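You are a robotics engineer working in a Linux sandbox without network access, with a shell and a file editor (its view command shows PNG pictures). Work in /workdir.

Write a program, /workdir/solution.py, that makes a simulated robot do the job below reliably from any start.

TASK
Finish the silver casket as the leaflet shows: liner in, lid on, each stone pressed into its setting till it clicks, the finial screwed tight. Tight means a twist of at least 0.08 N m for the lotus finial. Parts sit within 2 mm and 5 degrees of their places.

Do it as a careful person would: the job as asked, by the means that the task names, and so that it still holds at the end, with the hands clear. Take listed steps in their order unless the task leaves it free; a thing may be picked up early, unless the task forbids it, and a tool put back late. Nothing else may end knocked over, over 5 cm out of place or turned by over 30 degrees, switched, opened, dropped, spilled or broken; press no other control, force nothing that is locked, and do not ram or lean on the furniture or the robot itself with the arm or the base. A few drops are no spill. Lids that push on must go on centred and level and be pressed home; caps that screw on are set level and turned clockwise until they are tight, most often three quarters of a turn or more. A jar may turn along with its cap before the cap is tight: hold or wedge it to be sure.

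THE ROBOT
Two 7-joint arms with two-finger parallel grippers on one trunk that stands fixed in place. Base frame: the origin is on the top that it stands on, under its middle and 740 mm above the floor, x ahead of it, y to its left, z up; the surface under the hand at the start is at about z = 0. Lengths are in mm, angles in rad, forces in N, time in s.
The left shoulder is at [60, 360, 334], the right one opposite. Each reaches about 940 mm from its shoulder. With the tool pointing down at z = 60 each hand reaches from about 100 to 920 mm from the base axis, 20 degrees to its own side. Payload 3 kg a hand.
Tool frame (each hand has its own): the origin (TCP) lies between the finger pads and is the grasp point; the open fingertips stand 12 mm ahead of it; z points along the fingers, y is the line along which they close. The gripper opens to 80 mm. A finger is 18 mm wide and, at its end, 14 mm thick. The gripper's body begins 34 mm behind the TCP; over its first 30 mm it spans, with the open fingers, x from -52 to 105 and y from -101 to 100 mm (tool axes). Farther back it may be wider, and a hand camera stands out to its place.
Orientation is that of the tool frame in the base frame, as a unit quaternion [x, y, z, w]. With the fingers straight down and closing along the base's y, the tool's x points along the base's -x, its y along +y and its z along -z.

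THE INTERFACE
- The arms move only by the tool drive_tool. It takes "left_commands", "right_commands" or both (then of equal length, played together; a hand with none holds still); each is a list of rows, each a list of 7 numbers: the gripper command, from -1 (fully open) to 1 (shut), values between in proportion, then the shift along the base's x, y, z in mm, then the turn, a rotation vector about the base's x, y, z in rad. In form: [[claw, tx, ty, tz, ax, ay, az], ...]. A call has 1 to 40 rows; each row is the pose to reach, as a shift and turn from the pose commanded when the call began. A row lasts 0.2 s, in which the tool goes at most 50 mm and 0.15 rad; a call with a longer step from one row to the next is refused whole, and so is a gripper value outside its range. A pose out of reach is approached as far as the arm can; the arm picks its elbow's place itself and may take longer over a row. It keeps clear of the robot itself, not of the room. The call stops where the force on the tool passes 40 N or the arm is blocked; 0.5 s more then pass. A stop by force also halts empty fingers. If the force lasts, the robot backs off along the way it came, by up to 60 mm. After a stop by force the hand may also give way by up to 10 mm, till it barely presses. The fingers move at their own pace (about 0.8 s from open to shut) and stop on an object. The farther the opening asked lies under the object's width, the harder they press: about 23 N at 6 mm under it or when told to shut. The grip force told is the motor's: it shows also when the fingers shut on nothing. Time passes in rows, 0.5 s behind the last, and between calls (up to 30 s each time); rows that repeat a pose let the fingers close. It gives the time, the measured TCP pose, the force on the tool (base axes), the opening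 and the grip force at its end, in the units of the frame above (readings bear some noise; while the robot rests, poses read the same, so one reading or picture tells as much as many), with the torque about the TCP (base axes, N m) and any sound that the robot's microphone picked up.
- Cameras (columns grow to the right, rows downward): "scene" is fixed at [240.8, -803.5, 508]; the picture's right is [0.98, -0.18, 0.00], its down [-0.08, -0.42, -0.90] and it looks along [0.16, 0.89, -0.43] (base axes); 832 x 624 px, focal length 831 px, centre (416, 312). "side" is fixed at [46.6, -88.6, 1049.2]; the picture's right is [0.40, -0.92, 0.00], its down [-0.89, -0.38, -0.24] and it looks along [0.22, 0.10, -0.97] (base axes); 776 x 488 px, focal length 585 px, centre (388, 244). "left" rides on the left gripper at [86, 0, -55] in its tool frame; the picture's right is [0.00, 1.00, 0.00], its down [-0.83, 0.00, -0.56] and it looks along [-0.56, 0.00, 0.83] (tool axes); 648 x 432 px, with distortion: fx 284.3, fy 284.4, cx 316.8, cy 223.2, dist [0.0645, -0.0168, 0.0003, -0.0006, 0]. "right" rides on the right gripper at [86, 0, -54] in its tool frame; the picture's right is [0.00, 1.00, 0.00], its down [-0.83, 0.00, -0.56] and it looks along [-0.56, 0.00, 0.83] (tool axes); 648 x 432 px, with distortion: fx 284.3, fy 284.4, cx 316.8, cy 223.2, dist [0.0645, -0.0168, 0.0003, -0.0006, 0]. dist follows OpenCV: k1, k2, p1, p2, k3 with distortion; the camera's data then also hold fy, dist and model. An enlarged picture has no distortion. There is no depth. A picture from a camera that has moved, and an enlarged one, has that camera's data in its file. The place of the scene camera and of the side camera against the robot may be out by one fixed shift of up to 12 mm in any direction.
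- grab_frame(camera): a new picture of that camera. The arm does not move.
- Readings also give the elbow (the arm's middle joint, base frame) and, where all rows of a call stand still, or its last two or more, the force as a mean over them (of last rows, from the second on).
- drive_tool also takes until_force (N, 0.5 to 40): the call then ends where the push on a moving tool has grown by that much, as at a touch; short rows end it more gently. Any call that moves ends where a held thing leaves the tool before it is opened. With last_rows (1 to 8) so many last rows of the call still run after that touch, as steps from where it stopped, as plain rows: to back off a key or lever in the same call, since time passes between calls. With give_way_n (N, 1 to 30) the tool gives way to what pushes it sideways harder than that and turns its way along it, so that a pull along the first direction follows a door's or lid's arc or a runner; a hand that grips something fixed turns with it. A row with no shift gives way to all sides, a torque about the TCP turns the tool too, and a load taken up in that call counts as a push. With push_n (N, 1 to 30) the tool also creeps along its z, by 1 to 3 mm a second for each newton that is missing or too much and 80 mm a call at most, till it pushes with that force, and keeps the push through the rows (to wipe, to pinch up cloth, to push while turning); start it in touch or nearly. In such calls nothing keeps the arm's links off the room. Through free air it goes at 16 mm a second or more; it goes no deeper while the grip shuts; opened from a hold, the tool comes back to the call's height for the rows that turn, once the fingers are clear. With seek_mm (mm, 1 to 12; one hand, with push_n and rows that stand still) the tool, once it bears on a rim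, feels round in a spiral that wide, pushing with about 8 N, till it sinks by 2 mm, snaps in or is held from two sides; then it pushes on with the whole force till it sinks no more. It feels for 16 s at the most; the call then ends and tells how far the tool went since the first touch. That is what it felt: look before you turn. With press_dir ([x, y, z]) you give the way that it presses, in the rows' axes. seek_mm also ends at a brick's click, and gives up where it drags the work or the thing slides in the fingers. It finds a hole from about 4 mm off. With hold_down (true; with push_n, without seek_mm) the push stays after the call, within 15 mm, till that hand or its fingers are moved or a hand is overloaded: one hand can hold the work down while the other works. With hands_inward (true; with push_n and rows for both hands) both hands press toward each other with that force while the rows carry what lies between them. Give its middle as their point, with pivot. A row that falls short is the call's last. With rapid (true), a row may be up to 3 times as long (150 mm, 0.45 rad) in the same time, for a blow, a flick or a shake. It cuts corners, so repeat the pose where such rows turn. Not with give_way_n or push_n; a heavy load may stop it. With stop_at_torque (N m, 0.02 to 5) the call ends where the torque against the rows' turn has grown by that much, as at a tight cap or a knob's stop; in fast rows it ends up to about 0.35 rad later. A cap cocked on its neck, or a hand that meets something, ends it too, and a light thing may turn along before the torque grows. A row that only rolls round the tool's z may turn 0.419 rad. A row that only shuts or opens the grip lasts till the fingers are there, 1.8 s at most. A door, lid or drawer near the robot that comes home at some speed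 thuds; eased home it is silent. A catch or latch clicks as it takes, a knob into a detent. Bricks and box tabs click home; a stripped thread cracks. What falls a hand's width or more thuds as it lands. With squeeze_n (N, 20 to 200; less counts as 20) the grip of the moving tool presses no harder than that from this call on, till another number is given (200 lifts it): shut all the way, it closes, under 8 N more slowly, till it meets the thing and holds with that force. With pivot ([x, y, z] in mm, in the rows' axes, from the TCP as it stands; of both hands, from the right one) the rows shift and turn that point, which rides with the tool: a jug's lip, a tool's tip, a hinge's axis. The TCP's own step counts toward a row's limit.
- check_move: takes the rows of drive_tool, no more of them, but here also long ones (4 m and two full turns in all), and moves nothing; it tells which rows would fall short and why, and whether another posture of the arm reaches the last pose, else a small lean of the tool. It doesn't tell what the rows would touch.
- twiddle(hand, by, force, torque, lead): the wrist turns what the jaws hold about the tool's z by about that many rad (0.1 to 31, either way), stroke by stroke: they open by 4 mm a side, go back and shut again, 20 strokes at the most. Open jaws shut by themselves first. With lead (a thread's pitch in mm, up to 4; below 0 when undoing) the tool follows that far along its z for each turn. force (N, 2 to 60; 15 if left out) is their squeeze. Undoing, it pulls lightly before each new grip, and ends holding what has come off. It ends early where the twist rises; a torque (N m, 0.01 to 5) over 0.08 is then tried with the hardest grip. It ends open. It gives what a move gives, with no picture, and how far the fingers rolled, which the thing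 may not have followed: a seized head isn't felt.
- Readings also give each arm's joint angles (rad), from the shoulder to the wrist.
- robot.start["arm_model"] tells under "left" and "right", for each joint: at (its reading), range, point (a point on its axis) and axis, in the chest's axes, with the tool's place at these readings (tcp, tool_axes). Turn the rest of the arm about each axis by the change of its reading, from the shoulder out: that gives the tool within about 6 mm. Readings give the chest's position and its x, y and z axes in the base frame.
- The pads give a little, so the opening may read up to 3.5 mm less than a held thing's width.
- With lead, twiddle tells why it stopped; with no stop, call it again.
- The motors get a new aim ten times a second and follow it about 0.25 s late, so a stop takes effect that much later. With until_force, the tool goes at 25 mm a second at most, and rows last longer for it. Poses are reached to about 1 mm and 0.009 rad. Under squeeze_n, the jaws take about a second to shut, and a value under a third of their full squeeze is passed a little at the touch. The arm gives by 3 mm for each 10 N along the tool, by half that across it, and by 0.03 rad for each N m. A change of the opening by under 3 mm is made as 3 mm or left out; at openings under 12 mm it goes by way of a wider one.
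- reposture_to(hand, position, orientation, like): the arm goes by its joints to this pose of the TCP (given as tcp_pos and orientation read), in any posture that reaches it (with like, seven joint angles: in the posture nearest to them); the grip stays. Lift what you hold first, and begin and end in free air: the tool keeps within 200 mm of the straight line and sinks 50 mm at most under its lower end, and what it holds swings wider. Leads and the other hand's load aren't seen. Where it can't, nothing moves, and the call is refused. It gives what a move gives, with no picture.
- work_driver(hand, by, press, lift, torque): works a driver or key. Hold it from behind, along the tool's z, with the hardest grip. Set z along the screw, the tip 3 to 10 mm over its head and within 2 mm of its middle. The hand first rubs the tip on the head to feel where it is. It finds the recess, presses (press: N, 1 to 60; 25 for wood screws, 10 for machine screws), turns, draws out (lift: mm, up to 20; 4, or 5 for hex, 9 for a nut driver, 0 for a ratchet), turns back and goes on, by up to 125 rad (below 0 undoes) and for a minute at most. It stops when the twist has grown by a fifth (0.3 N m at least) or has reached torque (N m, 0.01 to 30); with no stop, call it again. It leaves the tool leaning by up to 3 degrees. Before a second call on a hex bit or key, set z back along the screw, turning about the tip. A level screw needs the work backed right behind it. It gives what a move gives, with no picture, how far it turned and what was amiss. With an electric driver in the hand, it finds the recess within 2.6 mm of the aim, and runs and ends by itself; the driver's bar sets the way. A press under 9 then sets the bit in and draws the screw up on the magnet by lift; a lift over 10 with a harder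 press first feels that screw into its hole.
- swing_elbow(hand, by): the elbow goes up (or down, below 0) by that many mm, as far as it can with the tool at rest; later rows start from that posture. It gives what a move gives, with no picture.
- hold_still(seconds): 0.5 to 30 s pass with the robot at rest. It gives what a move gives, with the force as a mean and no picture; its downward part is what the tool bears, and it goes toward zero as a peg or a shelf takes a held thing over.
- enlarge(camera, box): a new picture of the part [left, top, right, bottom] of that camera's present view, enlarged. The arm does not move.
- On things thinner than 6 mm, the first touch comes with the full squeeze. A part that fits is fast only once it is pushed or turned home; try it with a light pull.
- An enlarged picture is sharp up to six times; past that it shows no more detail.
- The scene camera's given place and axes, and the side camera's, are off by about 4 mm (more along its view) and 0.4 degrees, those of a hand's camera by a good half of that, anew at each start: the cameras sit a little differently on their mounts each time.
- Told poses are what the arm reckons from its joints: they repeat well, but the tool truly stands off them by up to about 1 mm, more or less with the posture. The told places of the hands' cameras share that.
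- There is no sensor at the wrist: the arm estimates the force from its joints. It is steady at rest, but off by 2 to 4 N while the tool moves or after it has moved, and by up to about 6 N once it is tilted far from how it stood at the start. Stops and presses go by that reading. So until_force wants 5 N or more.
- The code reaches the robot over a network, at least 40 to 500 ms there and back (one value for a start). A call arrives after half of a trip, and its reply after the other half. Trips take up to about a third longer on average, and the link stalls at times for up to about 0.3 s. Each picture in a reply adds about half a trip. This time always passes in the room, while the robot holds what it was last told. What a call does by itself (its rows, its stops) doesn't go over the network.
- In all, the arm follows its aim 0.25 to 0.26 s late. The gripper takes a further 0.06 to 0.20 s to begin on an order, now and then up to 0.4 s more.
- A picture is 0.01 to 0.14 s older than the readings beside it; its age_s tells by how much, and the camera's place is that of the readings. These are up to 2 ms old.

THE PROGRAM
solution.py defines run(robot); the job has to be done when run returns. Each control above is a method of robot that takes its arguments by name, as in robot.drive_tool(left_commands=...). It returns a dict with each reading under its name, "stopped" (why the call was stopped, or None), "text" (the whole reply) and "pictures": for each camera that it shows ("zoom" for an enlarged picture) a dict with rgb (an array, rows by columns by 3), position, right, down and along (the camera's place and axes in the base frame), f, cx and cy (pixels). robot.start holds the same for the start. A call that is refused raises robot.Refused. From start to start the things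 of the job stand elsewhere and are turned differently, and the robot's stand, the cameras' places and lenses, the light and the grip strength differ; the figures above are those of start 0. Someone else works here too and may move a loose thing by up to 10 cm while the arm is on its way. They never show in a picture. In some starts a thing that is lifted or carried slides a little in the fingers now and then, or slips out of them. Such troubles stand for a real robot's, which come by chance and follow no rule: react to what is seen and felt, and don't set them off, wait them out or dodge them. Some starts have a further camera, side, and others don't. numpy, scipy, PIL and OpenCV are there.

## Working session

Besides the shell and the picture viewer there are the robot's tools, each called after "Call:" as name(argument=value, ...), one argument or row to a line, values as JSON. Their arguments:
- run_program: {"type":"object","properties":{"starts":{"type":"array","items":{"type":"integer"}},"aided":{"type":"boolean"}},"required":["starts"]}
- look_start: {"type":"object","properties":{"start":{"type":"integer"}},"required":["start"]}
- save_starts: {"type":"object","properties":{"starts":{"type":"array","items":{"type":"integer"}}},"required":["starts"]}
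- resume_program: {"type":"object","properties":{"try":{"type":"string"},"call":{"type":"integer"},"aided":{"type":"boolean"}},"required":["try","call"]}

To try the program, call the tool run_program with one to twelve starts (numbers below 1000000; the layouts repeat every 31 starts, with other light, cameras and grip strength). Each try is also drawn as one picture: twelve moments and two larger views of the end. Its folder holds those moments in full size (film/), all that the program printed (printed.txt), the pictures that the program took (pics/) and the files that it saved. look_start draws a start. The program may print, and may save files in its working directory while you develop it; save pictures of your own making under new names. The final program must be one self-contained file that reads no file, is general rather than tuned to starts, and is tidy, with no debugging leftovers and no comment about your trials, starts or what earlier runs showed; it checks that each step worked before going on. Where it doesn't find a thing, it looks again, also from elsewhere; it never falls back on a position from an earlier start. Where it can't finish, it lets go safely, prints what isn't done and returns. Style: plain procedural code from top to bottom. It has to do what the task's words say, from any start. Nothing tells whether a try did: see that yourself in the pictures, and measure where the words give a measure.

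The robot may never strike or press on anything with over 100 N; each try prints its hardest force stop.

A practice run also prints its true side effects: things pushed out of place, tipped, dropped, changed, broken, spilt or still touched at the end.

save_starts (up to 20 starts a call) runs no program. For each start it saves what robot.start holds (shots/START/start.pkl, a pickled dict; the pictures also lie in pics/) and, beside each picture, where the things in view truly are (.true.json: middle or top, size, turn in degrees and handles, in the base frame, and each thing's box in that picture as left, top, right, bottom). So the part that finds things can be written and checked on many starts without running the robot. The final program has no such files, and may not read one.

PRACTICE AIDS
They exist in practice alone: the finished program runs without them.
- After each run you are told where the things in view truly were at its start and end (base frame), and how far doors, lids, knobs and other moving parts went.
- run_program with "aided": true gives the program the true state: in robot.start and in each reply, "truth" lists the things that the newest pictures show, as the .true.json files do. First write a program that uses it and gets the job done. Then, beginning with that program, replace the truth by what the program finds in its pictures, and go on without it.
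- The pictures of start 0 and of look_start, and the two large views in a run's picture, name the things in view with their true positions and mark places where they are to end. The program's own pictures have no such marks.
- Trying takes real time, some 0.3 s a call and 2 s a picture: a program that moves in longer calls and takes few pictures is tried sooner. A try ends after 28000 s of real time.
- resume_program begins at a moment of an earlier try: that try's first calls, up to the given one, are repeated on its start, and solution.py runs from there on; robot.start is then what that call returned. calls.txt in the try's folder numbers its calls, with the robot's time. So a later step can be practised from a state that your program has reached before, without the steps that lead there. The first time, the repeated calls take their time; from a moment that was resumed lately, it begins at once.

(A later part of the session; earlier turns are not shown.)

```bash
cd /workdir && wc -l dev/src/*.py && cat dev/src/00_head.py dev/src/05_parts.py dev/src/10_kin.py dev/src/20_room.py
```

```text
   83 dev/src/00_head.py
   59 dev/src/05_parts.py
   81 dev/src/10_kin.py
   96 dev/src/20_room.py
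  241 dev/src/30_move.py
   65 dev/src/40_see.py
  128 dev/src/45_fit.py
  186 dev/src/50_survey.py
  175 dev/src/55_measure.py
  167 dev/src/60_plan.py
  124 dev/src/70_handle.py
  183 dev/src/80_assemble.py
   52 dev/src/90_main.py
   21 dev/src/99_trace.py
 1661 total
"""Finish the silver casket: liner in, lid on, stones pressed home, finial screwed tight.

Lengths are in mm and angles in degrees (joint angles in rad). Poses are 4x4 matrices.
A part's own frame has its origin in the middle of its underside and z up.
"""
import cv2
import numpy as np
from scipy.optimize import least_squares
from scipy.spatial.transform import Rotation

HANDS = ("left", "right")
SIDE = {"left": 1, "right": -1}
FINGERTIP = 12.0        # how far the fingertips stand ahead of the grasp point
TRANSITS = (150, 200, 270, 360)     # heights of the grasp point on the way from place to place
EXITS = [(0, 0)] + [(far * np.cos(way), far * np.sin(way))      # level shifts on the way up from a tight place
                    for far in (60, 120, 200) for way in np.radians((0, 40, -40, 80, -80))]

state = {}              # the robot, its latest readings and what is known of the bench


class Stuck(Exception):
    """The job cannot go on."""


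# ---------------------------------------------------------------- geometry

def pose(position=(0, 0, 0), axes=np.eye(3)):
    T = np.eye(4)
    T[:3, :3], T[:3, 3] = axes, position
    return T


def shift(x=0.0, y=0.0, z=0.0):
    return pose((x, y, z))


def turn(x=0.0, y=0.0, z=0.0):
    return pose(axes=Rotation.from_rotvec([x, y, z], degrees=True).as_matrix())


def inverse(T):
    return pose(-T[:3, :3].T @ T[:3, 3], T[:3, :3].T)


def apply(T, points):
    return np.asarray(points, float) @ T[:3, :3].T + T[:3, 3]


def unit(v):
    return v / (np.linalg.norm(v, axis=-1, keepdims=True) + 1e-12)


def downward(yaw, tilt=0.0):
    """A tool that points down, leaning toward the heading yaw by tilt (camera side up)."""
    return turn(z=yaw) @ turn(y=180 + tilt)


def heading(T):
    return np.degrees(np.arctan2(T[1, 0], T[0, 0]))


def lean(T):
    return np.degrees(np.arccos(np.clip(T[2, 2], -1, 1)))


def difference(A, B):
    """The shift and the rotation vector (rad) that take pose A to pose B."""
    return B[:3, 3] - A[:3, 3], Rotation.from_matrix(B[:3, :3] @ A[:3, :3].T).as_rotvec()


def apart(A, B):
    step, spin = difference(A, B)
    return np.linalg.norm(step), np.degrees(np.linalg.norm(spin))


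def at_height(T, z):
    return shift(z=z - T[2, 3]) @ T


def lattice(xs, ys, zs):
    return np.stack(np.meshgrid(xs, ys, zs, indexing="ij"), -1).reshape(-1, 3).astype(float)


# ---------------------------------------------------------------- the parts' shapes
# Edges are arrays of points, each with the direction of the edge there.

def rectangle(a, b, z, centre=(0, 0), spacing=3.0):
    corners = np.array([[a, b, z], [-a, b, z], [-a, -b, z], [a, -b, z]], float) + [*centre, 0]
    return np.vstack([line(p, q, spacing) for p, q in zip(corners, np.roll(corners, -1, 0))])


def line(p, q, spacing=3.0):
    p, q = np.array(p, float), np.array(q, float)
    count = max(2, round(np.linalg.norm(q - p) / spacing))
    share = (np.arange(count)[:, None] + 0.5) / count
    return np.stack([p + share * (q - p), np.tile(unit(q - p), (count, 1))], 1)


def oval(a, b, z, centre=(0, 0), count=16):
    angle = np.arange(count) * 2 * np.pi / count
    points = np.c_[centre[0] + a * np.cos(angle), centre[1] + b * np.sin(angle), np.full(count, z)]
    return np.stack([points, unit(np.c_[-a * np.sin(angle), b * np.cos(angle), 0 * angle])], 1)


def block(a, b, z, centre=(0, 0)):
    return lattice([-a, a], [-b, b], [0, z]) + [*centre, 0]


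def layered(outline, profile):
    """The corners of a solid whose outline is scaled as the profile says at each height."""
    return np.vstack([outline * [scale, scale, 0] + [0, 0, z] for scale, z in profile])


LID_TOP = 10.0          # the lid's top face, over the lid's underside
BOSS_TOP = 24.0
PITCH = 0.8             # of the stud on the boss, which the finial runs down by about six turns
STONES = ("turquoise", "amethyst", "garnet")
SETTINGS = {"turquoise": [(31, 0), (-31, 0)], "amethyst": [(0, 29), (0, -29)],
            "garnet": [(46, 29), (46, -29), (-46, 29), (-46, -29)]}
HUES = {"turquoise": (-1, 1, 0), "amethyst": (0, -1, 1), "garnet": (1, -1, 0)}   # weights of log RGB
FINIAL_PROFILE = [(9, 0), (9, 9), (10.3, 12), (10.3, 20), (7.8, 26), (3, 31), (0.8, 34)]
CORNERS = {
    "turquoise": layered(oval(8, 11, 0)[:, 0], [(1, 0), (1, 6.3), (0.9, 8.7), (0.45, 11)]),
    "amethyst": layered(block(6.5, 6.5, 0)[::2], [(1, 0), (1, 6), (0.7, 10)]),
    "garnet": layered(oval(6, 6, 0)[:, 0], [(1, 0), (1, 6.5), (0.88, 8), (0.45, 10)]),
    "finial": layered(oval(1, 1, 0, count=24)[:, 0], FINIAL_PROFILE)}
SOLIDS = {
    "casket": [block(77, 57, 12), block(59, 41, 52)],
    "liner": [block(54, 36, 28)],
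    "lid": [block(59, 41, LID_TOP), block(7, 7, BOSS_TOP), block(2.5, 2.5, 32)]
    + [block(8, 8 + 4 * (kind == "turquoise"), LID_TOP + 3.4, at) for kind in STONES for at in SETTINGS[kind]],
    "board": [block(72.5, 80, 8)],
    **{kind: [corners] for kind, corners in CORNERS.items()}}
EDGES = {
    "casket": np.vstack([rectangle(58, 40, 52), rectangle(54.7, 36.7, 50.7)]),
    "liner": np.vstack([rectangle(54, 36, 27), rectangle(51, 33, 27)] + [line((x, -31, 27.5), (x, 31, 27.5), 2) for x in (3, -3)]),
    "lid": np.vstack([rectangle(59, 41, LID_TOP - 1.05)]
                     + [rectangle(12.5, 7, LID_TOP, (x, y), 1.8) for x in (23.5, -23.5) for y in (29, -29)]),
    "board": rectangle(72.5, 80, 8)}
SKIRTS = {"liner": rectangle(54, 36, 2.4), "lid": rectangle(59, 41, 6)}   # seen from outside only


# ---------------------------------------------------------------- the arms' kinematics

def forward(hand, q):
    """Tool positions and axes, and each joint's point and axis, for rows of joint angles."""
    model = state["arms"][hand]
    R = np.tile(np.eye(3), (len(q), 1, 1))
    origin = np.tile(state["chest"], (len(q), 1))
    points, axes = [], []
    for j in range(7):
        axis, point = unit(np.array(model["axis"][j])), np.array(model["point"][j])
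        points.append(R @ point + origin)
        axes.append(R @ axis)
        K = np.cross(np.eye(3), axis)
        angle = (q[:, j] - model["at"][j])[:, None, None]
        R = R @ (np.eye(3) + np.sin(angle) * K + (1 - np.cos(angle)) * (K @ K))
        origin = points[-1] - R @ point
    return (R @ np.array(model["tcp"]) + origin, R @ np.array(model["tool_axes"]).T,
            np.stack(points, 1), np.stack(axes, 1))


def strain(hand, q):
    """How awkward postures are (near joint limits, twisted), and the gradient of that."""
    low, high = np.array(state["arms"][hand]["range"]).T
    under, over = np.exp((low - q) / 0.15), np.exp((q - high) / 0.15)
    twist = np.array([0, 0, 0.6, 0, 0.3, 0, 0])
    return (4 * (under + over) + twist * q * q).sum(1), 4 * (over - under) / 0.15 + 2 * twist * q


def solve_joints(hand, targets, q, rounds, relax=0.0):
    """Damped least squares from the rows of q to the targets; also tells which got there."""
    low, high = np.array(state["arms"][hand]["range"]).T
    for k in range(rounds):
        tcp, R, points, axes = forward(hand, q)
        spin = 0.5 * np.cross(R, targets[:, :3, :3], axis=1).sum(2)
        error = np.c_[(targets[:, :3, 3] - tcp) / 300, spin]
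        J = np.concatenate([np.cross(axes, tcp[:, None] - points) / 300, axes], 2)
        drift = np.clip(-relax * (k < rounds - 5) * strain(hand, q)[1], -0.1, 0.1)
        wanted = error - (drift[:, None] @ J)[:, 0]
        normal = J.transpose(0, 2, 1) @ J + 3e-4 * np.eye(6)
        step = drift + (J @ np.linalg.solve(normal, wanted[..., None]))[..., 0]
        step /= np.maximum(1, np.abs(step).max(1, keepdims=True) / 0.4)
        q = np.clip(q + step, low + 0.07, high - 0.07)
    facing = (R * targets[:, :3, :3]).sum((1, 2)) > 2
    return q, facing & (np.linalg.norm(error, axis=1) < 0.004)


def shoulder_gap(hand, q):
    """For each posture, how far the wrist stays from the other arm's shoulder."""
    wrist = forward(hand, q)[2][:, [4, 6]]
    return np.linalg.norm(wrist - state["chest"] - (60, -360 * SIDE[hand], 0), axis=2).min(1)


def trespass(hand, q):
    """A cost for postures that come near the other arm, or near one that was refused."""
    gap = shoulder_gap(hand, q)
    cost = np.where(gap < 230, np.inf, np.maximum(290 - gap, 0) / 20)
    for refused in state["refused"][hand]:
        cost += 6 * (np.abs(q - refused) < [0.2] * 6 + [0.6]).all(1)
    return cost


def postures(hand, targets):
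    """For each tool pose the easiest posture that keeps the arm clear, and its cost."""
    low, high = np.array(state["arms"][hand]["range"]).T
    seeds = np.array([[0, 0.1, a, 2.4, b, 0.9, 0] for a in (0, -1, 1) for b in (0, -1.5, 1.5)])
    goals = np.repeat(np.array(targets), len(seeds), 0)
    q = np.tile(seeds, (len(targets), 1))
    tcp, R, points, axes = forward(hand, q)
    have, want = (tcp - points[:, 0]) @ [1, 1j, 0], (goals[:, :3, 3] - points[:, 0]) @ [1, 1j, 0]
    q[:, 0] = axes[:, 0, 2] * np.angle(want / have)
    tcp, R, points, axes = forward(hand, q)
    roll = np.arctan2((goals[:, :3, 0] * np.cross(axes[:, 6], R[:, :, 0])).sum(1),
                      (goals[:, :3, 0] * R[:, :, 0]).sum(1))
    middle = (low[6] + high[6]) / 2
    q[:, 6] = (roll - middle + np.pi) % (2 * np.pi) + middle - np.pi
    q, reached = solve_joints(hand, goals, np.clip(q, low, high), 28, relax=0.15)
    cost = np.where(reached & (arm_clearance(hand, q) > 0), strain(hand, q)[0] + trespass(hand, q), np.inf)
    cost, q = cost.reshape(len(targets), -1), q.reshape(len(targets), -1, 7)
    return q[np.arange(len(q)), cost.argmin(1)], cost.min(1)


# ---------------------------------------------------------------- keeping clear of things

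CELL = 2.0                                  # the bench is mapped in squares of this size
MAP_X, MAP_Y = np.meshgrid(np.arange(-200, 800, CELL), np.arange(-900, 900, CELL), indexing="ij")

HAND_BODY = np.vstack([
    lattice([-14, 0, 14], np.linspace(-100, 100, 19), [-34]),
    lattice([-22, 22], np.linspace(-102, 102, 19), [-62, -110]),
    lattice([-52, -40, -29], [-22, -8, 8, 22], [-44, -66, -89]),
    *[lattice([x], [-17, 0, 17], [z]) for x, z in ((93, -47), (102, -60), (111, -73), (74, -61), (50, -85))],
    lattice([-60, 0, 60], [-60, 0, 60], [-108, -170])])


def finger_points(opening, shutting=False):
    """Points round the fingers, or round all that they sweep as they shut."""
    across = np.arange(opening / 2 + 14.5, 3 if shutting else opening / 2, -4.65)
    tip = lattice(np.linspace(-9, 9, 5), across, [FINGERTIP, 4, -6])
    root = lattice([-10, 0, 10], opening / 2 + np.array([14, 20, 26]), [-22])
    return np.vstack([tip, root, tip * [1, -1, 1], root * [1, -1, 1]])


def cells(points):
    """The map's row and column under each point."""
    i = np.rint((points[..., 0] - MAP_X[0, 0]) / CELL).astype(int)
    j = np.rint((points[..., 1] - MAP_Y[0, 0]) / CELL).astype(int)
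    return i.clip(0, MAP_X.shape[0] - 1), j.clip(0, MAP_X.shape[1] - 1)


def disc(radius):
    steps = np.arange(-round(radius / CELL), round(radius / CELL) + 1) * CELL
    return (np.hypot(steps[:, None], steps) < radius + 0.9).astype(np.uint8)


def footprint(points):
    """The map's squares under the convex hull of the points."""
    mask = np.zeros(MAP_X.shape, np.uint8)
    i, j = cells(points)
    cv2.fillConvexPoly(mask, cv2.convexHull(np.c_[j, i].astype(np.int32)), 1)
    return mask > 0


def robot_heights():
    """The heights of the robot's own fixed parts: camera post, its leaning pole, arm bases."""
    x, y = MAP_X, np.abs(MAP_Y)
    shoulder = np.hypot(np.maximum(x - 60, 0), y - 360)
    return np.max([
        45.0 * (np.hypot(x, y) < 52),
        62.0 * ((x < 36) & (y < 36)),
        116.0 * ((x < 70) & (y < 28)),
        (y < 22) * np.clip(115 + 3.7 * (20 - x), 0, 900),
        142.0 * (shoulder < 101),
        400.0 * (shoulder < 70)], 0).astype(np.float32)


def map_obstacles(without=None):
    """Maps the height of all that stands on the bench, grown by several margins."""
    heights = state["ground"].copy()
    for part in state["parts"]:
        if part is not without:
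            for solid in SOLIDS[part["kind"]]:
                points = apply(part["pose"], solid)
                heights = np.maximum(heights, footprint(points) * np.float32(points[:, 2].max()))
    state["heights"] = {margin: cv2.dilate(heights, disc(margin)) for margin in (2, 4, 8)}
    for margin in range(16, 89, 8):
        state["heights"][margin] = cv2.dilate(state["heights"][margin - 8], disc(8))


def clearance(tools, points, margin):
    """For each tool pose, how far the lowest of its points stays over the obstacles."""
    tools = np.array(tools)
    placed = points @ tools[:, :3, :3].transpose(0, 2, 1) + tools[:, None, :3, 3]
    return (placed[..., 2] - state["heights"][margin][cells(placed)]).min(1)


def crowding(tools, points, prices):
    """A cost for each tool pose: the prices of the margins within which its points come near a thing."""
    return sum(np.where(clearance(tools, points, margin) < spare, price, 0) for margin, spare, price in prices)


def body_crowding(tools):
    return crowding(tools, HAND_BODY, ((2, 2.5, np.inf), (4, 4, 3), (8, 6, 2), (16, 6, 1), (56, 6, 0.3)))


def finger_crowding(tools, opening, shutting=False):
    return crowding(tools, finger_points(opening, shutting), ((2, 0.3, np.inf), (8, 0.3, 1), (16, 0.3, 0.3)))


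def arm_clearance(hand, q, margin=48):
    """For each posture, how far the forearm and the wrist stay over the obstacles."""
    points = forward(hand, q)[2]
    elbow, wrist, flange = points[:, 3], points[:, 4], points[:, 6]
    balls = np.stack([flange] + [wrist + k * (elbow - wrist) for k in (-0.05, 0.1, 0.25, 0.4)], 1)
    spare = (balls[..., 2] - 56 - state["heights"][margin][cells(balls)]).min(1)
    return np.minimum(spare, elbow[:, 2] - 330)
```

```bash
cd /workdir && cat dev/src/30_move.py dev/src/40_see.py
```

```text
# ---------------------------------------------------------------- moving

def call(control, **arguments):
    """Calls a control of the robot and keeps its readings and what was heard."""
    reply = getattr(state["robot"], control)(**arguments)
    if "left_tcp_pos" in reply:
        state["now"] = reply
    if "truth" in reply: state["truth"] = reply["truth"]  #D
    state["calls"] = state.get("calls", 0) + 1  #D
    watch(control, reply)  #D
    state["heard"] += str(reply.get("heard") or "")
    if reply.get("heard") or (reply.get("stopped") and "asked" not in reply["stopped"]): trace("!!", control, reply.get("heard"), (reply.get("stopped") or "")[:100])  #D
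    return reply


def reading(hand, name):
    return np.array(state["now"][f"{hand}_{name}"], float)


def tool(hand):
    return pose(reading(hand, "tcp_pos"), Rotation.from_quat(reading(hand, "orientation")).as_matrix())


def rows_for(hand, changes):
    """Commands that take the tool through these shifts and turns, the grip staying as it is."""
    claw = 1 - state["opening"][hand] / 40
    return {f"{hand}_commands": [[float(v) for v in (claw, *step, *spin)] for step, spin in changes]}


def nudge(hand, step, spin=(0, 0, 0), stride=45.0, rest=0, **options):
    """Shifts and turns the tool from where it was last sent. True if nothing stopped it."""
    step, spin = np.array(step, float), np.array(spin, float)
    count = min(int(np.ceil(max(np.linalg.norm(step) / stride, np.linalg.norm(spin) / 0.14, 1))), 40 - rest)
    shares = [k / count for k in range(1, count + 1)] + [1.0] * rest
    return not call("drive_tool", **rows_for(hand, [(s * step, s * spin) for s in shares]), **options)["stopped"]


def can_reach(hand, targets):
    """Whether the robot can take the tool through these poses from where it is."""
    text = call("check_move", **rows_for(hand, [difference(tool(hand), T) for T in targets]))["text"]
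    if "fall short" in text: trace("cannot reach", hand, targets[-1][:3, 3], text[28:150])  #D
    return "fall short" not in text


def move(hand, target, **options):
    """Moves the tool in a straight line. True if it got there."""
    free = nudge(hand, *difference(tool(hand), target), **options)
    gap, angle = apart(tool(hand), target)
    if not (free and gap < 4 and angle < 2): trace("move fell short", hand, target[:3, 3], gap, angle, free)  #D
    return free and gap < 4 and angle < 2


def settle(hand, target, within=0.3, **options):
    """Corrects the tool's pose until it reads as the target."""
    for share in (1, 0.8, 0.6, 0.6, 0.6):
        step, spin = difference(tool(hand), target)
        free = nudge(hand, share * step, share * spin, stride=1.5 if options else 4.0, rest=2, **options)
        gap, angle = apart(tool(hand), target)
        if not free or gap < within and angle < 0.5:
            break


def set_opening(hand, opening):
    state["opening"][hand] = float(np.clip(opening, 0, 80))
    nudge(hand, (0, 0, 0))


def lower(hand, depth, stride=3.0, force=9):
    """Lowers the tool gently by depth or until it touches. True if it touched."""
    return not nudge(hand, (0, 0, -depth), stride=stride, until_force=force)


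def rise(hand, z):
    """Takes the tool straight up to the height z, as far as the arm can."""
    if tool(hand)[2, 3] < z - 3:
        nudge(hand, (0, 0, z - tool(hand)[2, 3]))


def tool_path(hand, start, end, count):
    """The postures and the tool's poses on the way from one posture to another."""
    q = np.linspace(start, end, count)
    return q, [pose(p, axes) for p, axes in zip(*forward(hand, q)[:2])]


def hand_points(hand):
    """Points round the hand and what it holds, in the tool's frame."""
    points = [HAND_BODY, finger_points(state["opening"][hand])]
    if state["held"] and state["held"][0] == hand:
        points.append(corners(*state["held"][1:]))
    return np.vstack(points)


def swing_is_clear(hand, start, end):
    """Whether the hand and the arm stay well clear while the joints go from start to end."""
    q, tools = tool_path(hand, start, end, 30)
    return clearance(tools, hand_points(hand), 16).min() > 25 and arm_clearance(hand, q).min() > -5


def glide(hand, target, q):
    """Leads the tool along the way that it takes when the joints go to q. True if it got there."""
    joints = reading(hand, "joint angles")
    tools = tool_path(hand, joints, q, int(np.clip(np.abs(q - joints).max() / 0.05, 4, 39)))[1][1:-1] + [target]
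    try:
        if can_reach(hand, tools):
            call("drive_tool", **rows_for(hand, [difference(tool(hand), T) for T in tools]))
    except state["robot"].Refused:
        return False
    return apart(tool(hand), target)[0] < 5


def swing(hand, target, q):
    """Takes the arm by its joints to the target, in the posture q. True if it got there."""
    try:
        call("reposture_to", hand=hand, position=target[:3, 3].tolist(), like=q.tolist(),
             orientation=Rotation.from_matrix(target[:3, :3]).as_quat().tolist())
    except state["robot"].Refused as refusal:
        trace("swing refused", hand, target[:3, 3], q, refusal)  #D
        return False
    if np.abs(reading(hand, "joint angles") - q).max() > .3: trace("posture differs", reading(hand, "joint angles"), q)  #D
    return apart(tool(hand), target)[0] < 5


def raised(hand, target, q, z):
    """The target and its posture carried straight up to the height z; None if out of reach."""
    top = at_height(target, max(z, target[2, 3]))
    for height in np.linspace(target[2, 3], top[2, 3], 5)[1:]:
        rows, reached = solve_joints(hand, at_height(target, height)[None], q[None], 9, relax=0.03)
        q = rows[0]
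        if not reached[0]:
            return None
    return top, q


def gate(hand, T, q):
    """The nearest roomy pose at travelling height that a free, straight line joins to the pose T
    with the posture q, and the posture there. None if there is none."""
    ends = np.array([at_height(shift(x, y) @ T, max(TRANSITS[0], T[2, 3])) for x, y in EXITS])
    q, points, good = np.tile(q, (len(ends), 1)), hand_points(hand), True
    for share in np.linspace(0, 1, 11)[1:]:
        tools = T + share * (ends - T)
        q, reached = solve_joints(hand, tools, q, 7, relax=0.04)
        good = good & reached & (clearance(tools, points, 2) > 0) & (arm_clearance(hand, q) > 0)
    tightness = (np.linalg.norm(EXITS, axis=1) + 300 * (clearance(ends, points, 40) < 10)
                 + 300 * (arm_clearance(hand, q, 80) < 0) + 300 * (shoulder_gap(hand, q) < 270))
    best = np.where(good, tightness, np.inf).argmin()
    return (ends[best], q[best]) if good[best] else None


def line_clearance(hand, target):
    """How far the hand stays over the obstacles on the straight line to the target."""
    step, spin = difference(tool(hand), target)
    tools = [varied(tool(hand), share * np.r_[step, np.degrees(spin)]) for share in np.linspace(0, 1, 16)]
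    return clearance(tools, hand_points(hand), 8).min()


def steer(hand, target):
    """Moves the tool in a straight line, slowly where it passes close by things. True if it got there."""
    return apart(tool(hand), target)[0] < 3 or move(hand, target, stride=30 if line_clearance(hand, target) > 4 else 4)


def swing_over(hand, target, q):
    """Takes the tool through free air, no higher than it has to, to a place right over the target."""
    way_out = gate(hand, tool(hand), reading(hand, "joint angles"))
    if way_out:
        steer(hand, way_out[0])
    for z in TRANSITS:
        way = raised(hand, target, q, z)
        if way is None:
            break
        rise(hand, z)
        if swing_is_clear(hand, reading(hand, "joint angles"), way[1]):
            return swing(hand, *way) or glide(hand, *way)
    trace("no clear swing", hand, target[:3, 3], z)  #D
    return False


def waypoint(hand, x, y, z):
    """Swings the hand to a free place on its own side, if need be from high over the bench."""
    target = shift(x, SIDE[hand] * y, z) @ downward(SIDE[hand] * np.degrees(np.arctan2(y - 360, x - 60)))
    q = postures(hand, [target])[0][0]
    if swing_over(hand, target, q):
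        return True
    hand_back_off(hand)
    level = pose(tool(hand)[:3, 3], downward(0)[:3, :3])
    return tool(hand)[2, 3] > 400 and swing(hand, level, postures(hand, [level])[0][0]) and swing_over(hand, target, q)


def hand_back_off(hand):
    """Draws the hand up and toward the free middle of its reach."""
    rise(hand, 430)
    here = tool(hand)
    middle = np.array([430, SIDE[hand] * 250, 430])
    return move(hand, pose(middle, here[:3, :3]))


def park(hand):
    if not state["parked"][hand]:
        state["parked"][hand] = waypoint(hand, 170, 760, 430)
    if not state["parked"][hand]:
        raise Stuck(f"the {hand} arm cannot be moved out of the way")


def way_is_clear(hand, target):
    return line_clearance(hand, target) > 4 and can_reach(hand, [target])


def travel(hand, target, q, height=0):
    """Parks the other arm and brings this one to that height over the target, where its posture
    is to be q. True if it got there and can go on down."""
    park(HANDS[hand == "left"])
    state["parked"][hand] = False
    end = shift(z=height) @ target
    near = apart(tool(hand), end)[0] < 30 and (np.abs(reading(hand, "joint angles") - q) < [0.5] * 6 + [1.7]).all()
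    if near and line_clearance(hand, end) > 4 and can_reach(hand, [end, target]) and move(hand, end):
        return True
    way_in = gate(hand, end, q)
    if way_in and (swing_over(hand, *way_in)
                   or waypoint(hand, 400, 150, 170 if state["held"] else 400) and swing_over(hand, *way_in)):
        if can_reach(hand, [way_in[0], end, target]):
            straight = np.linalg.norm(way_in[0][:2, 3] - end[:2, 3]) < 1
            if (straight or steer(hand, way_in[0])) and steer(hand, end):
                return True
    trace("travel failed", hand, target[:3, 3], q, way_in and way_in[0][:3, 3])  #D
    state["refused"][hand].append(q)
    return False


def travel_to_any(targets, costs=None, hands=HANDS):
    """Brings a hand to the easiest of the tool poses. Gives the hand, or None."""
    costs = body_crowding(targets) + (0 if costs is None else np.array(costs))
    options = []
    for hand in hands:
        q, effort = postures(hand, targets)
        total = costs + effort + 0.7 * state["parked"][hand]
        options += [(total[i], hand, i, q[i]) for i in np.flatnonzero(np.isfinite(total))]
    for _, hand, i, q in sorted(options, key=lambda option: option[0])[:6]:
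        if travel(hand, targets[i], q):
            return hand
    return None


# ---------------------------------------------------------------- pictures

def told_camera(picture):
    return pose(picture["position"], np.array([picture["right"], picture["down"], picture["along"]]).T)


def make_view(hand, picture):
    """A hand camera's picture, with the tool's pose and the calibrated camera's pose."""
    holder = told_camera(picture) @ inverse(state["told mount"][hand])
    smooth = cv2.GaussianBlur(np.asarray(picture["rgb"], np.float32), (0, 0), 0.8)
    view = dict(picture, hand=hand, tool=holder, camera=holder @ state["mount"][hand],
                opening=float(reading(hand, "width")), log=np.log(smooth + 12))
    grain = np.median(np.linalg.norm(np.diff(view["log"], axis=0), axis=2))
    return dict(view, free=unobstructed(view), grain=grain)


def project(view, points):
    """Where points of the base frame fall in a view, in pixels."""
    seen = apply(inverse(view["camera"]), points)
    depth = np.maximum(seen[..., 2], 1)
    x, y = seen[..., 0] / depth, seen[..., 1] / depth
    if view.get("dist") is not None:
        k1, k2, p1, p2, k3 = view["dist"]
        r2 = np.minimum(x * x + y * y, 2.5)
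        gain = 1 + r2 * (k1 + r2 * (k2 + r2 * k3))
        x, y = (x * gain + 2 * p1 * x * y + p2 * (r2 + 2 * x * x),
                y * gain + 2 * p2 * x * y + p1 * (r2 + 2 * y * y))
    return np.stack([view["cx"] + view["f"] * x, view["cy"] + view.get("fy", view["f"]) * y], -1) - 0.5


def sample(image, pixels):
    """The image's values at an array of pixels (rows by columns by 2)."""
    return cv2.remap(image, pixels.astype(np.float32), None, cv2.INTER_LINEAR, borderMode=cv2.BORDER_REPLICATE)


def unobstructed(view):
    """The part of a view that the hand's own fingers leave free."""
    mask = np.zeros(view["log"].shape[:2], np.uint8)
    mask[5:-3, 4:-4] = 1
    inner = view["opening"] / 2 - 0.4
    for side in (1, -1):
        for block in (lattice([-9.4, 9.4], [inner, inner + 16], [-7, 12.2]),
                      np.vstack([lattice([-11, 11], [inner + 8, inner + 21], [-5]),
                                 lattice([-12, 12], [inner + 14, inner + 32], [-40])])):
            outline = project(view, apply(view["tool"], block * [1, side, 1]))
            cv2.fillConvexPoly(mask, cv2.convexHull(outline.astype(np.int32)), 0)
    return mask


def wide_view(hand):
    return make_view(hand, call("grab_frame", camera=hand)["pictures"][hand])


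def close_view(hand, points, margin):
    """An enlarged view of the points, with a margin round them."""
    lens = dict(state["lens"][hand], camera=tool(hand) @ state["mount"][hand])
    sideways = margin * np.vstack([lens["camera"][:3, :2].T, -lens["camera"][:3, :2].T])
    pixels = project(lens, points[:, None] + sideways).reshape(-1, 2)
    size = np.array(lens["rgb"].shape[1::-1])
    low = np.clip(pixels.min(0), 0, size - 40)
    high = np.clip(pixels.max(0), low + 40, size)
    reply = call("enlarge", camera=hand, box=[int(v) for v in (*low, *high)])
    return make_view(hand, reply["pictures"]["zoom"])
```

```bash
cd /workdir && cat dev/src/45_fit.py dev/src/50_survey.py
```

```text
# ---------------------------------------------------------------- fitting shapes to pictures

def varied(T, change):
    """The pose T, shifted by the first three numbers and turned about its origin by the last three."""
    return pose(T[:3, 3] + change[:3], turn(*change[3:6])[:3, :3] @ T[:3, :3])


def placed(T, edges):
    return np.stack([apply(T, edges[:, 0]), edges[:, 1] @ T[:3, :3].T], 1)


def magnification(view, point):
    """Pixels to the mm at that point."""
    return view["f"] / max(apply(inverse(view["camera"]), point)[2], 20)


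def edge_pixels(view, edges):
    """Where edge points fall in a view, and the edges' normals there."""
    pixels = project(view, edges[:, 0])
    along = unit(project(view, edges[:, 0] + 0.1 * edges[:, 1]) - pixels)
    return pixels, along[:, ::-1] * [1, -1]


def nearest_edges(view, edges, reach):
    """For each edge point: the clearest edge that the picture has within reach, its normal, and
    a weight that is zero where the point is hidden or has no edge near it."""
    pixels, normals = edge_pixels(view, edges)
    reach = max(1.5, reach * magnification(view, edges[:, 0].mean(0)))
    steps = np.arange(-reach - 1, reach + 1.1, 0.5)
    across = pixels[:, None] + steps[:, None] * normals[:, None]
    profile = sum(sample(view["log"], across + k * normals[:, None, ::-1] * [1, -1]) for k in (-2, 0, 2)) / 3
    slope, steps = np.linalg.norm(profile[:, 2:] - profile[:, :-2], axis=2), steps[1:-1]
    best = (slope * np.exp(-0.5 * (steps / reach) ** 2))[:, 1:-1].argmax(1) + 1
    before, peak, after = (slope[np.arange(len(best)), best + k] for k in (-1, 0, 1))
    offset = steps[best] + 0.25 * np.clip((before - after) / np.minimum(before - 2 * peak + after, -1e-6), -2, 2)
    shown = sample(view["free"], pixels[:, None])[:, 0] > 0
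    weight = shown * (peak >= np.maximum(before, after)) * np.clip((peak - 2 * view["grain"]) / 0.05, 0, 1)
    return pixels + offset[:, None] * normals, normals, weight, shown


def fit_edges(model, spread, reaches):
    """Fits the numbers of a model, which gives pairs of a view and edges, to the pictures.
    Gives the numbers and the share of the visible edge points that then lie on an edge."""
    x = np.zeros(len(spread))
    for reach in reaches:
        matches = [nearest_edges(view, edges, reach) for view, edges in model(x)]

        def gaps(numbers):
            return np.concatenate([
                ((project(view, edges[:, 0]) - match[0]) * match[1]).sum(1) / magnification(view, edges[:, 0].mean(0))
                for (view, edges), match in zip(model(numbers), matches)])

        weights, shown = (np.concatenate([match[k] for match in matches]) for k in (2, 3))
        scale = max(0.08, reach / 5)
        x = least_squares(lambda numbers: np.r_[np.arcsinh(gaps(numbers) / scale) * weights, 2 * numbers / spread],
                          x, max_nfev=8, x_scale=np.array(spread, float)).x
    return x, ((np.abs(gaps(x)) < 0.3) * (weights > 0.1)).sum() / max(shown.sum(), 0.3 * len(shown))


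def edge_scores(views, shape, start, changes, blur):
    """How well a shape's edges fit the views, blurred by so many mm, at each change of the start pose."""
    axes = Rotation.from_rotvec(changes[:, 3:], degrees=True).as_matrix() @ start[:3, :3]
    scores = 0
    for view in views:
        edges = shape(view, start)
        sigma = np.clip(blur * magnification(view, start[:3, 3]), 0.8, 9)
        image = cv2.GaussianBlur(view["log"], (0, 0), sigma) * np.float32(sigma / 8)
        pixels = project(view, edges[:, 0] @ axes.transpose(0, 2, 1) + (start[:3, 3] + changes[:, :3])[:, None])
        normals = edge_pixels(view, placed(start, edges))[1]
        slope = (sample(cv2.Sobel(image, -1, 1, 0), pixels) * normals[:, :1]
                 + sample(cv2.Sobel(image, -1, 0, 1), pixels) * normals[:, 1:])
        scores = scores + (np.tanh(np.linalg.norm(slope, axis=2) / 0.06) * sample(view["free"], pixels)).mean(1)
    return scores


def search_edges(views, shape, start, spread):
    """Searches widely round the start pose for the pose at which a shape's edges fit best."""
    spread = np.array(spread, float)
    for count in (1500, 800, 400, 400, 300, 300, 300):
        changes = state["random"].normal(size=(count, 6)) * spread
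        best = changes[np.argsort(-edge_scores(views, shape, start, changes, 0.3 * spread[:2].max()))[:20]]
        start, spread = varied(start, best.mean(0)), np.maximum(1.2 * best.std(0), 0.5 * spread)
    return start


def slide_edges(views, shape, start, step):
    """Tries all level shifts of a pose by up to 18 steps. Gives the best score and its pose."""
    steps = np.arange(-18, 19) * step
    changes = np.pad(lattice(steps, steps, [0]), ((0, 0), (0, 3)))
    scores = edge_scores(views, shape, start, changes, 0.6 * step)
    return scores.max(), varied(start, changes[scores.argmax()])


def finger_edges(opening):
    lines = [((8.3, 1.5, 11.2), (8.3, 12, 11.3)), ((-9, 1, -4.05), (-9, 7, -4.05)), ((9, 9.25, -4), (9, 9.25, 9)),
             ((9, 14.2, -4), (9, 14.1, 9)), ((-7, 7.9, -4.5), (7, 7.9, -4.5)), ((9, 10, -4.7), (9, 13.5, -4.7))]
    return np.vstack([line(*(np.array(ends) + [0, opening / 2, -1.1]) * [1, side, 1], 0.9)
                      for ends in lines for side in (1, -1)])


def calibrate(hand):
    """Finds how the camera sits on the hand, from where it sees the open and the shut fingers."""
    views = []
    for opening in (80, 8):
        set_opening(hand, opening)
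        call("hold_still", seconds=0.5)
        views.append(close_view(hand, apply(tool(hand), finger_edges(opening)[:, 0]), 9))
        views[-1]["free"][5:-5, 5:-5] = 1
    state["mount"][hand] = finger_mount(views)


def finger_mount(views):
    told, camera = views[0]["tool"], views[0]["camera"]
    fits = []
    while len(fits) < 2 or len(fits) < 6 and max(fit[0] for fit in fits) < 0.7:
        start = search_edges(views, lambda view, T: finger_edges(view["opening"]), told, [2.5, 2.5, 2.5, 0, 0, 0])

        def model(x):
            fingers = varied(start, np.r_[x[:3], x[3] * camera[:3, 2]])
            return [(view, placed(fingers, finger_edges(view["opening"] + slack))) for view, slack in zip(views, x[4:])]

        x, quality = fit_edges(model, [3, 3, 3, 0.15, 0.05, 0.3], [1.0, 0.6, 0.4])
        fits.append((quality, inverse(varied(start, np.r_[x[:3], x[3] * camera[:3, 2]])) @ camera))
    quality, mount = max(fits, key=lambda fit: fit[0])
    trace("calibrated", [round(fit[0], 2) for fit in fits], mount[:3, 3], (inverse(told) @ camera)[:3, 3])  #D
    return mount if quality > 0.5 else inverse(told) @ camera


# ---------------------------------------------------------------- surveying the bench

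def from_above(view, z):
    """A view's log colours on the map's squares at the height z, less the bench's own colour,
    and where the view shows them."""
    pixels = project(view, np.dstack([MAP_X, MAP_Y, np.full(MAP_X.shape, z)]))
    colours, shown = sample(view["log"], pixels), sample(view["free"], pixels) > 0
    middle = shown & (MAP_X > 40) & (MAP_X < 420) & (np.abs(MAP_Y) < 390)
    return colours - np.median(colours[middle if middle.sum() > 500 else shown], 0), shown


def consensus(maps, shown, share=0.5):
    """On each square, the value that this share of the views that show it stay under."""
    ordered = np.sort(np.where(shown, maps, np.inf), 0)
    place = np.maximum(np.sum(shown, 0) - 1, 0) * share
    pair = [np.take_along_axis(ordered, index.astype(int)[None], 0)[0] for index in (np.floor(place), np.ceil(place))]
    return np.where(np.any(shown, 0), (pair[0] + pair[1]) / 2, 0).astype(np.float32)


def edge_field(views, z):
    """The edges that the views agree on at the height z, their directions as doubled angles."""
    field, weight = 0, 0.5
    for view in views:
        colours, shown = from_above(view, z)
        gx, gy = cv2.Sobel(colours, -1, 0, 1) / 8, cv2.Sobel(colours, -1, 1, 0) / 8
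        doubled = ((gx + 1j * gy) ** 2).mean(2)
        shown = cv2.erode(shown.astype(np.uint8), disc(2))
        field, weight = field + shown * doubled / (np.abs(doubled) + 0.04 ** 2), weight + shown
    return field / weight


def outline_scores(field, edges, yaws):
    """For each square the best match of the edges with the field, and the yaw that gives it."""
    reach = int(np.abs(edges[:, 0, :2]).max() * 1.5 / CELL) + 2
    field = [cv2.GaussianBlur(part.astype(np.float32), (0, 0), 0.6) for part in (field.real, field.imag)]
    scores = []
    for yaw in yaws:
        points, along = (edges[..., :2] @ [1, 1j] * np.exp(1j * np.radians(yaw))).T
        kernel = np.zeros((2 * reach + 1,) * 2, np.complex64)
        np.add.at(kernel, (np.rint(points.real / CELL).astype(int) + reach,
                           np.rint(points.imag / CELL).astype(int) + reach), -along ** 2 / len(edges))
        scores.append(cv2.filter2D(field[0], -1, kernel.real.copy()) + cv2.filter2D(field[1], -1, kernel.imag.copy()))
    return np.max(scores, 0), np.array(yaws)[np.argmax(scores, 0)]


def peaks(scores, count, spacing, least):
    """The squares with the highest scores, at least spacing apart."""
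    scores, found = scores.copy(), []
    while len(found) < count and scores.max() > least:
        at = np.unravel_index(scores.argmax(), scores.shape)
        found.append(at)
        scores[np.hypot(MAP_X - MAP_X[at], MAP_Y - MAP_Y[at]) < spacing] = -np.inf
    return found


def covered(part, margin):
    mask = np.any([footprint(apply(part["pose"], solid)) for solid in SOLIDS[part["kind"]]], 0)
    return cv2.dilate(mask.astype(np.uint8), disc(margin)) > 0


def blurred(image, sigma):
    return cv2.GaussianBlur(image.astype(np.float32), (0, 0), sigma / CELL)


def standing_out(image, size):
    """How far each patch of that size exceeds its surroundings."""
    return blurred(image, size / 4) - blurred(image, size * 1.2)


def leaflet_heights(bright):
    """The slopes of the leaflets, whose front edges show as long steps from dark to bright."""
    step = cv2.filter2D(bright, -1, np.float32([[-0.2]] * 5 + [[0.2]] * 5)).clip(-0.3, 0.3)
    scores, yaws = outline_scores(step + 0j, line((0, -210, 0), (0, 210, 0)), np.arange(-15, 16, 1.5))
    heights = 1.45 * (MAP_X - 505)
    for at in peaks(scores * (MAP_X > 350) * (MAP_X < 560), 3, 380, 0.08):
        offset = (MAP_X - MAP_X[at] + 1j * (MAP_Y - MAP_Y[at])) * np.exp(-1j * np.radians(yaws[at]))
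        heights = np.maximum(heights, 1.45 * (offset.real + 4) - 5 * np.maximum(np.abs(offset.imag) - 225, 0))
    return heights.clip(0, 272) + 900 * (MAP_X > 690)


def other_work(yellow, casket):
    """The heights of the neighbours' work to both sides, and of their wooden rests near by."""
    rests = (blurred(yellow, 3) - blurred(yellow, 70) > 0.14).astype(np.uint8)
    rests = cv2.morphologyEx(cv2.morphologyEx(rests, cv2.MORPH_CLOSE, disc(8)), cv2.MORPH_OPEN, disc(16))
    away = np.abs(MAP_Y - casket[1, 3])
    return np.maximum(43 * rests * (away > 300), np.clip(1.4 * (away - 450), 0, 210))


def doubts(kind):
    """A weight for each square that is low where a close look did not find a thing of that kind."""
    weights = np.ones(MAP_X.shape)
    for x, y, _ in (place for other, place in state["missing"] if other == kind):
        weights[np.hypot(MAP_X - x, MAP_Y - y) < 12] *= 0.6
    return weights


def find_boxes(views, kinds, allowed, blue):
    """Finds the large things of these kinds by their outlines, each where no other lies."""
    found = []
    for kind in kinds:
        scores, yaws = outline_scores(edge_field(views, EDGES[kind][0, 0, 2]), EDGES[kind], range(0, 180, 3))
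        scores *= allowed & (blue == (kind == "liner"))
        for at in peaks(scores * doubts(kind), 1, 60, 0.18):
            found.append(dict(kind=kind, score=scores[at], pose=shift(MAP_X[at], MAP_Y[at]) @ turn(z=yaws[at])))
            allowed = allowed & ~covered(found[-1], 30)
    return found


def find_small(views, allowed, floor):
    """Finds the stones by their colours and the finial, lying or standing, by its outline."""
    colours, shown = map(np.array, zip(*[from_above(view, floor + 6) for view in views]))
    found, colourless = [], allowed
    for kind, hue in HUES.items():
        tint = consensus(colours @ np.float32(hue), shown, 0.62)
        scores = standing_out(tint, 12) * allowed * doubts(kind)
        colourless = colourless & (standing_out(tint, 16) < 0.12)
        for at in peaks(scores, 5, 18 if kind == "turquoise" else 11, 0.2):
            found.append(dict(kind=kind, score=scores[at], pose=shift(MAP_X[at], MAP_Y[at], floor[at])))
    flank = np.array([[z - 16, radius, 0] for radius, z in FINIAL_PROFILE])
    outline = [line(p * [1, side, 1], q * [1, side, 1], 2) for p, q in zip(flank, flank[1:]) for side in (1, -1)]
    lying = (np.vstack(outline + [line((-16, -9, 0), (-16, 9, 0), 2)]), range(0, 360, 10), 12, 1, shift(-16, 0, 10.3) @ turn(y=90))
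    standing = (oval(10.3, 10.3, 0, count=32), [0], 18, 0.7, np.eye(4))
    for edges, headings, height, weight, attitude in (lying, standing):
        scores, yaws = outline_scores(edge_field(views, floor + height), edges, headings)
        scores *= weight * colourless * doubts("finial") * np.where(floor < 10, 1, 0.5)
        for at in peaks(scores, 1, 25, 0.12):
            place = shift(MAP_X[at], MAP_Y[at], floor[at]) @ turn(z=yaws[at]) @ attitude
            found.append(dict(kind="finial", score=scores[at], pose=place))
    return found


def read_bench(views, done):
    """Maps the bench from the views and lists the things of the job, with those that are done."""
    colours, shown = map(np.array, zip(*[from_above(view, 6) for view in views]))
    blue = blurred(consensus(colours @ np.float32(HUES["amethyst"]), shown), 15) > 0.25
    leaflets = leaflet_heights(consensus(colours.mean(3), shown))
    allowed = (MAP_X > -45) & shown.any(0) & (robot_heights() < 30) & (leaflets < 12)
    parts = sorted(done, key=lambda part: part["pose"][2, 3]) or find_boxes(views, ["casket"], allowed, blue)
    if not parts:
        return []
    parts[0]["set"] = True
    others = other_work(consensus(colours @ np.float32([0.5, 0.5, -1]), shown), parts[0]["pose"])
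    state["ground"] = np.max([leaflets, others, robot_heights()], 0).astype(np.float32)
    allowed &= others < 30
    missing = [kind for kind in ("liner", "board", "lid") if kind not in [part["kind"] for part in parts]]
    parts = parts + find_boxes(views, missing, allowed & ~covered(parts[0], 30), blue)
    floor = 0 * MAP_X
    for part in parts:
        if part["kind"] in ("board", "casket") or part["kind"] == "lid" and part.get("set"):
            slab = apply(part["pose"], SOLIDS[part["kind"]][0])
            floor[footprint(slab)] = slab[:, 2].max()
            allowed |= footprint(slab)
        else:
            allowed &= ~covered(part, 2)
    return parts + find_small(views, allowed, floor)


VIEWPOINTS = (      # where the right and the left hand's cameras look down from
    ([(370, -330), (370, -90), (200, -190)], [(200, 190), (370, 150), (370, 400), (250, 620)]),
    ([(300, -420), (300, -150), (150, -90), (400, 20)], [(150, 90), (300, 250), (330, 520), (150, 640)]))


def survey():
    """Looks over the whole bench, from other places than the last time, and lists the loose parts anew."""
    views = []
    for hand, spots in zip(("right", "left"), VIEWPOINTS[state["surveys"] % 2]):
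        for x, y in spots:
            targets = [shift(x, y, 370) @ downward(yaw, 33) @ shift(-86, 0, 54) for yaw in range(0, 360, 30)]
            if travel_to_any(targets, hands=[hand]):
                state["opening"][hand] = 8
                nudge(hand, (0, 0, 0), rest=2)
                views.append(wide_view(hand))
    state["surveys"] += 1
    found = read_bench(views, [part for part in state["parts"] if part.get("set")]) if views else []
    state["parts"] = []
    for part in sorted(found, key=lambda part: (not part.get("set"), -part["score"])):
        if len(parts_of(part["kind"])) < len(SETTINGS.get(part["kind"], "1")):
            state["parts"].append(part)
    trace("survey", [(p["kind"][:3], round(float(p["score"]), 2), *np.round(middle(p)[:2]).astype(int).tolist()) for p in state["parts"] if not p.get("set")])  #D
    map_obstacles()


def parts_of(kind):
    return [part for part in state["parts"] if part["kind"] == kind]
```

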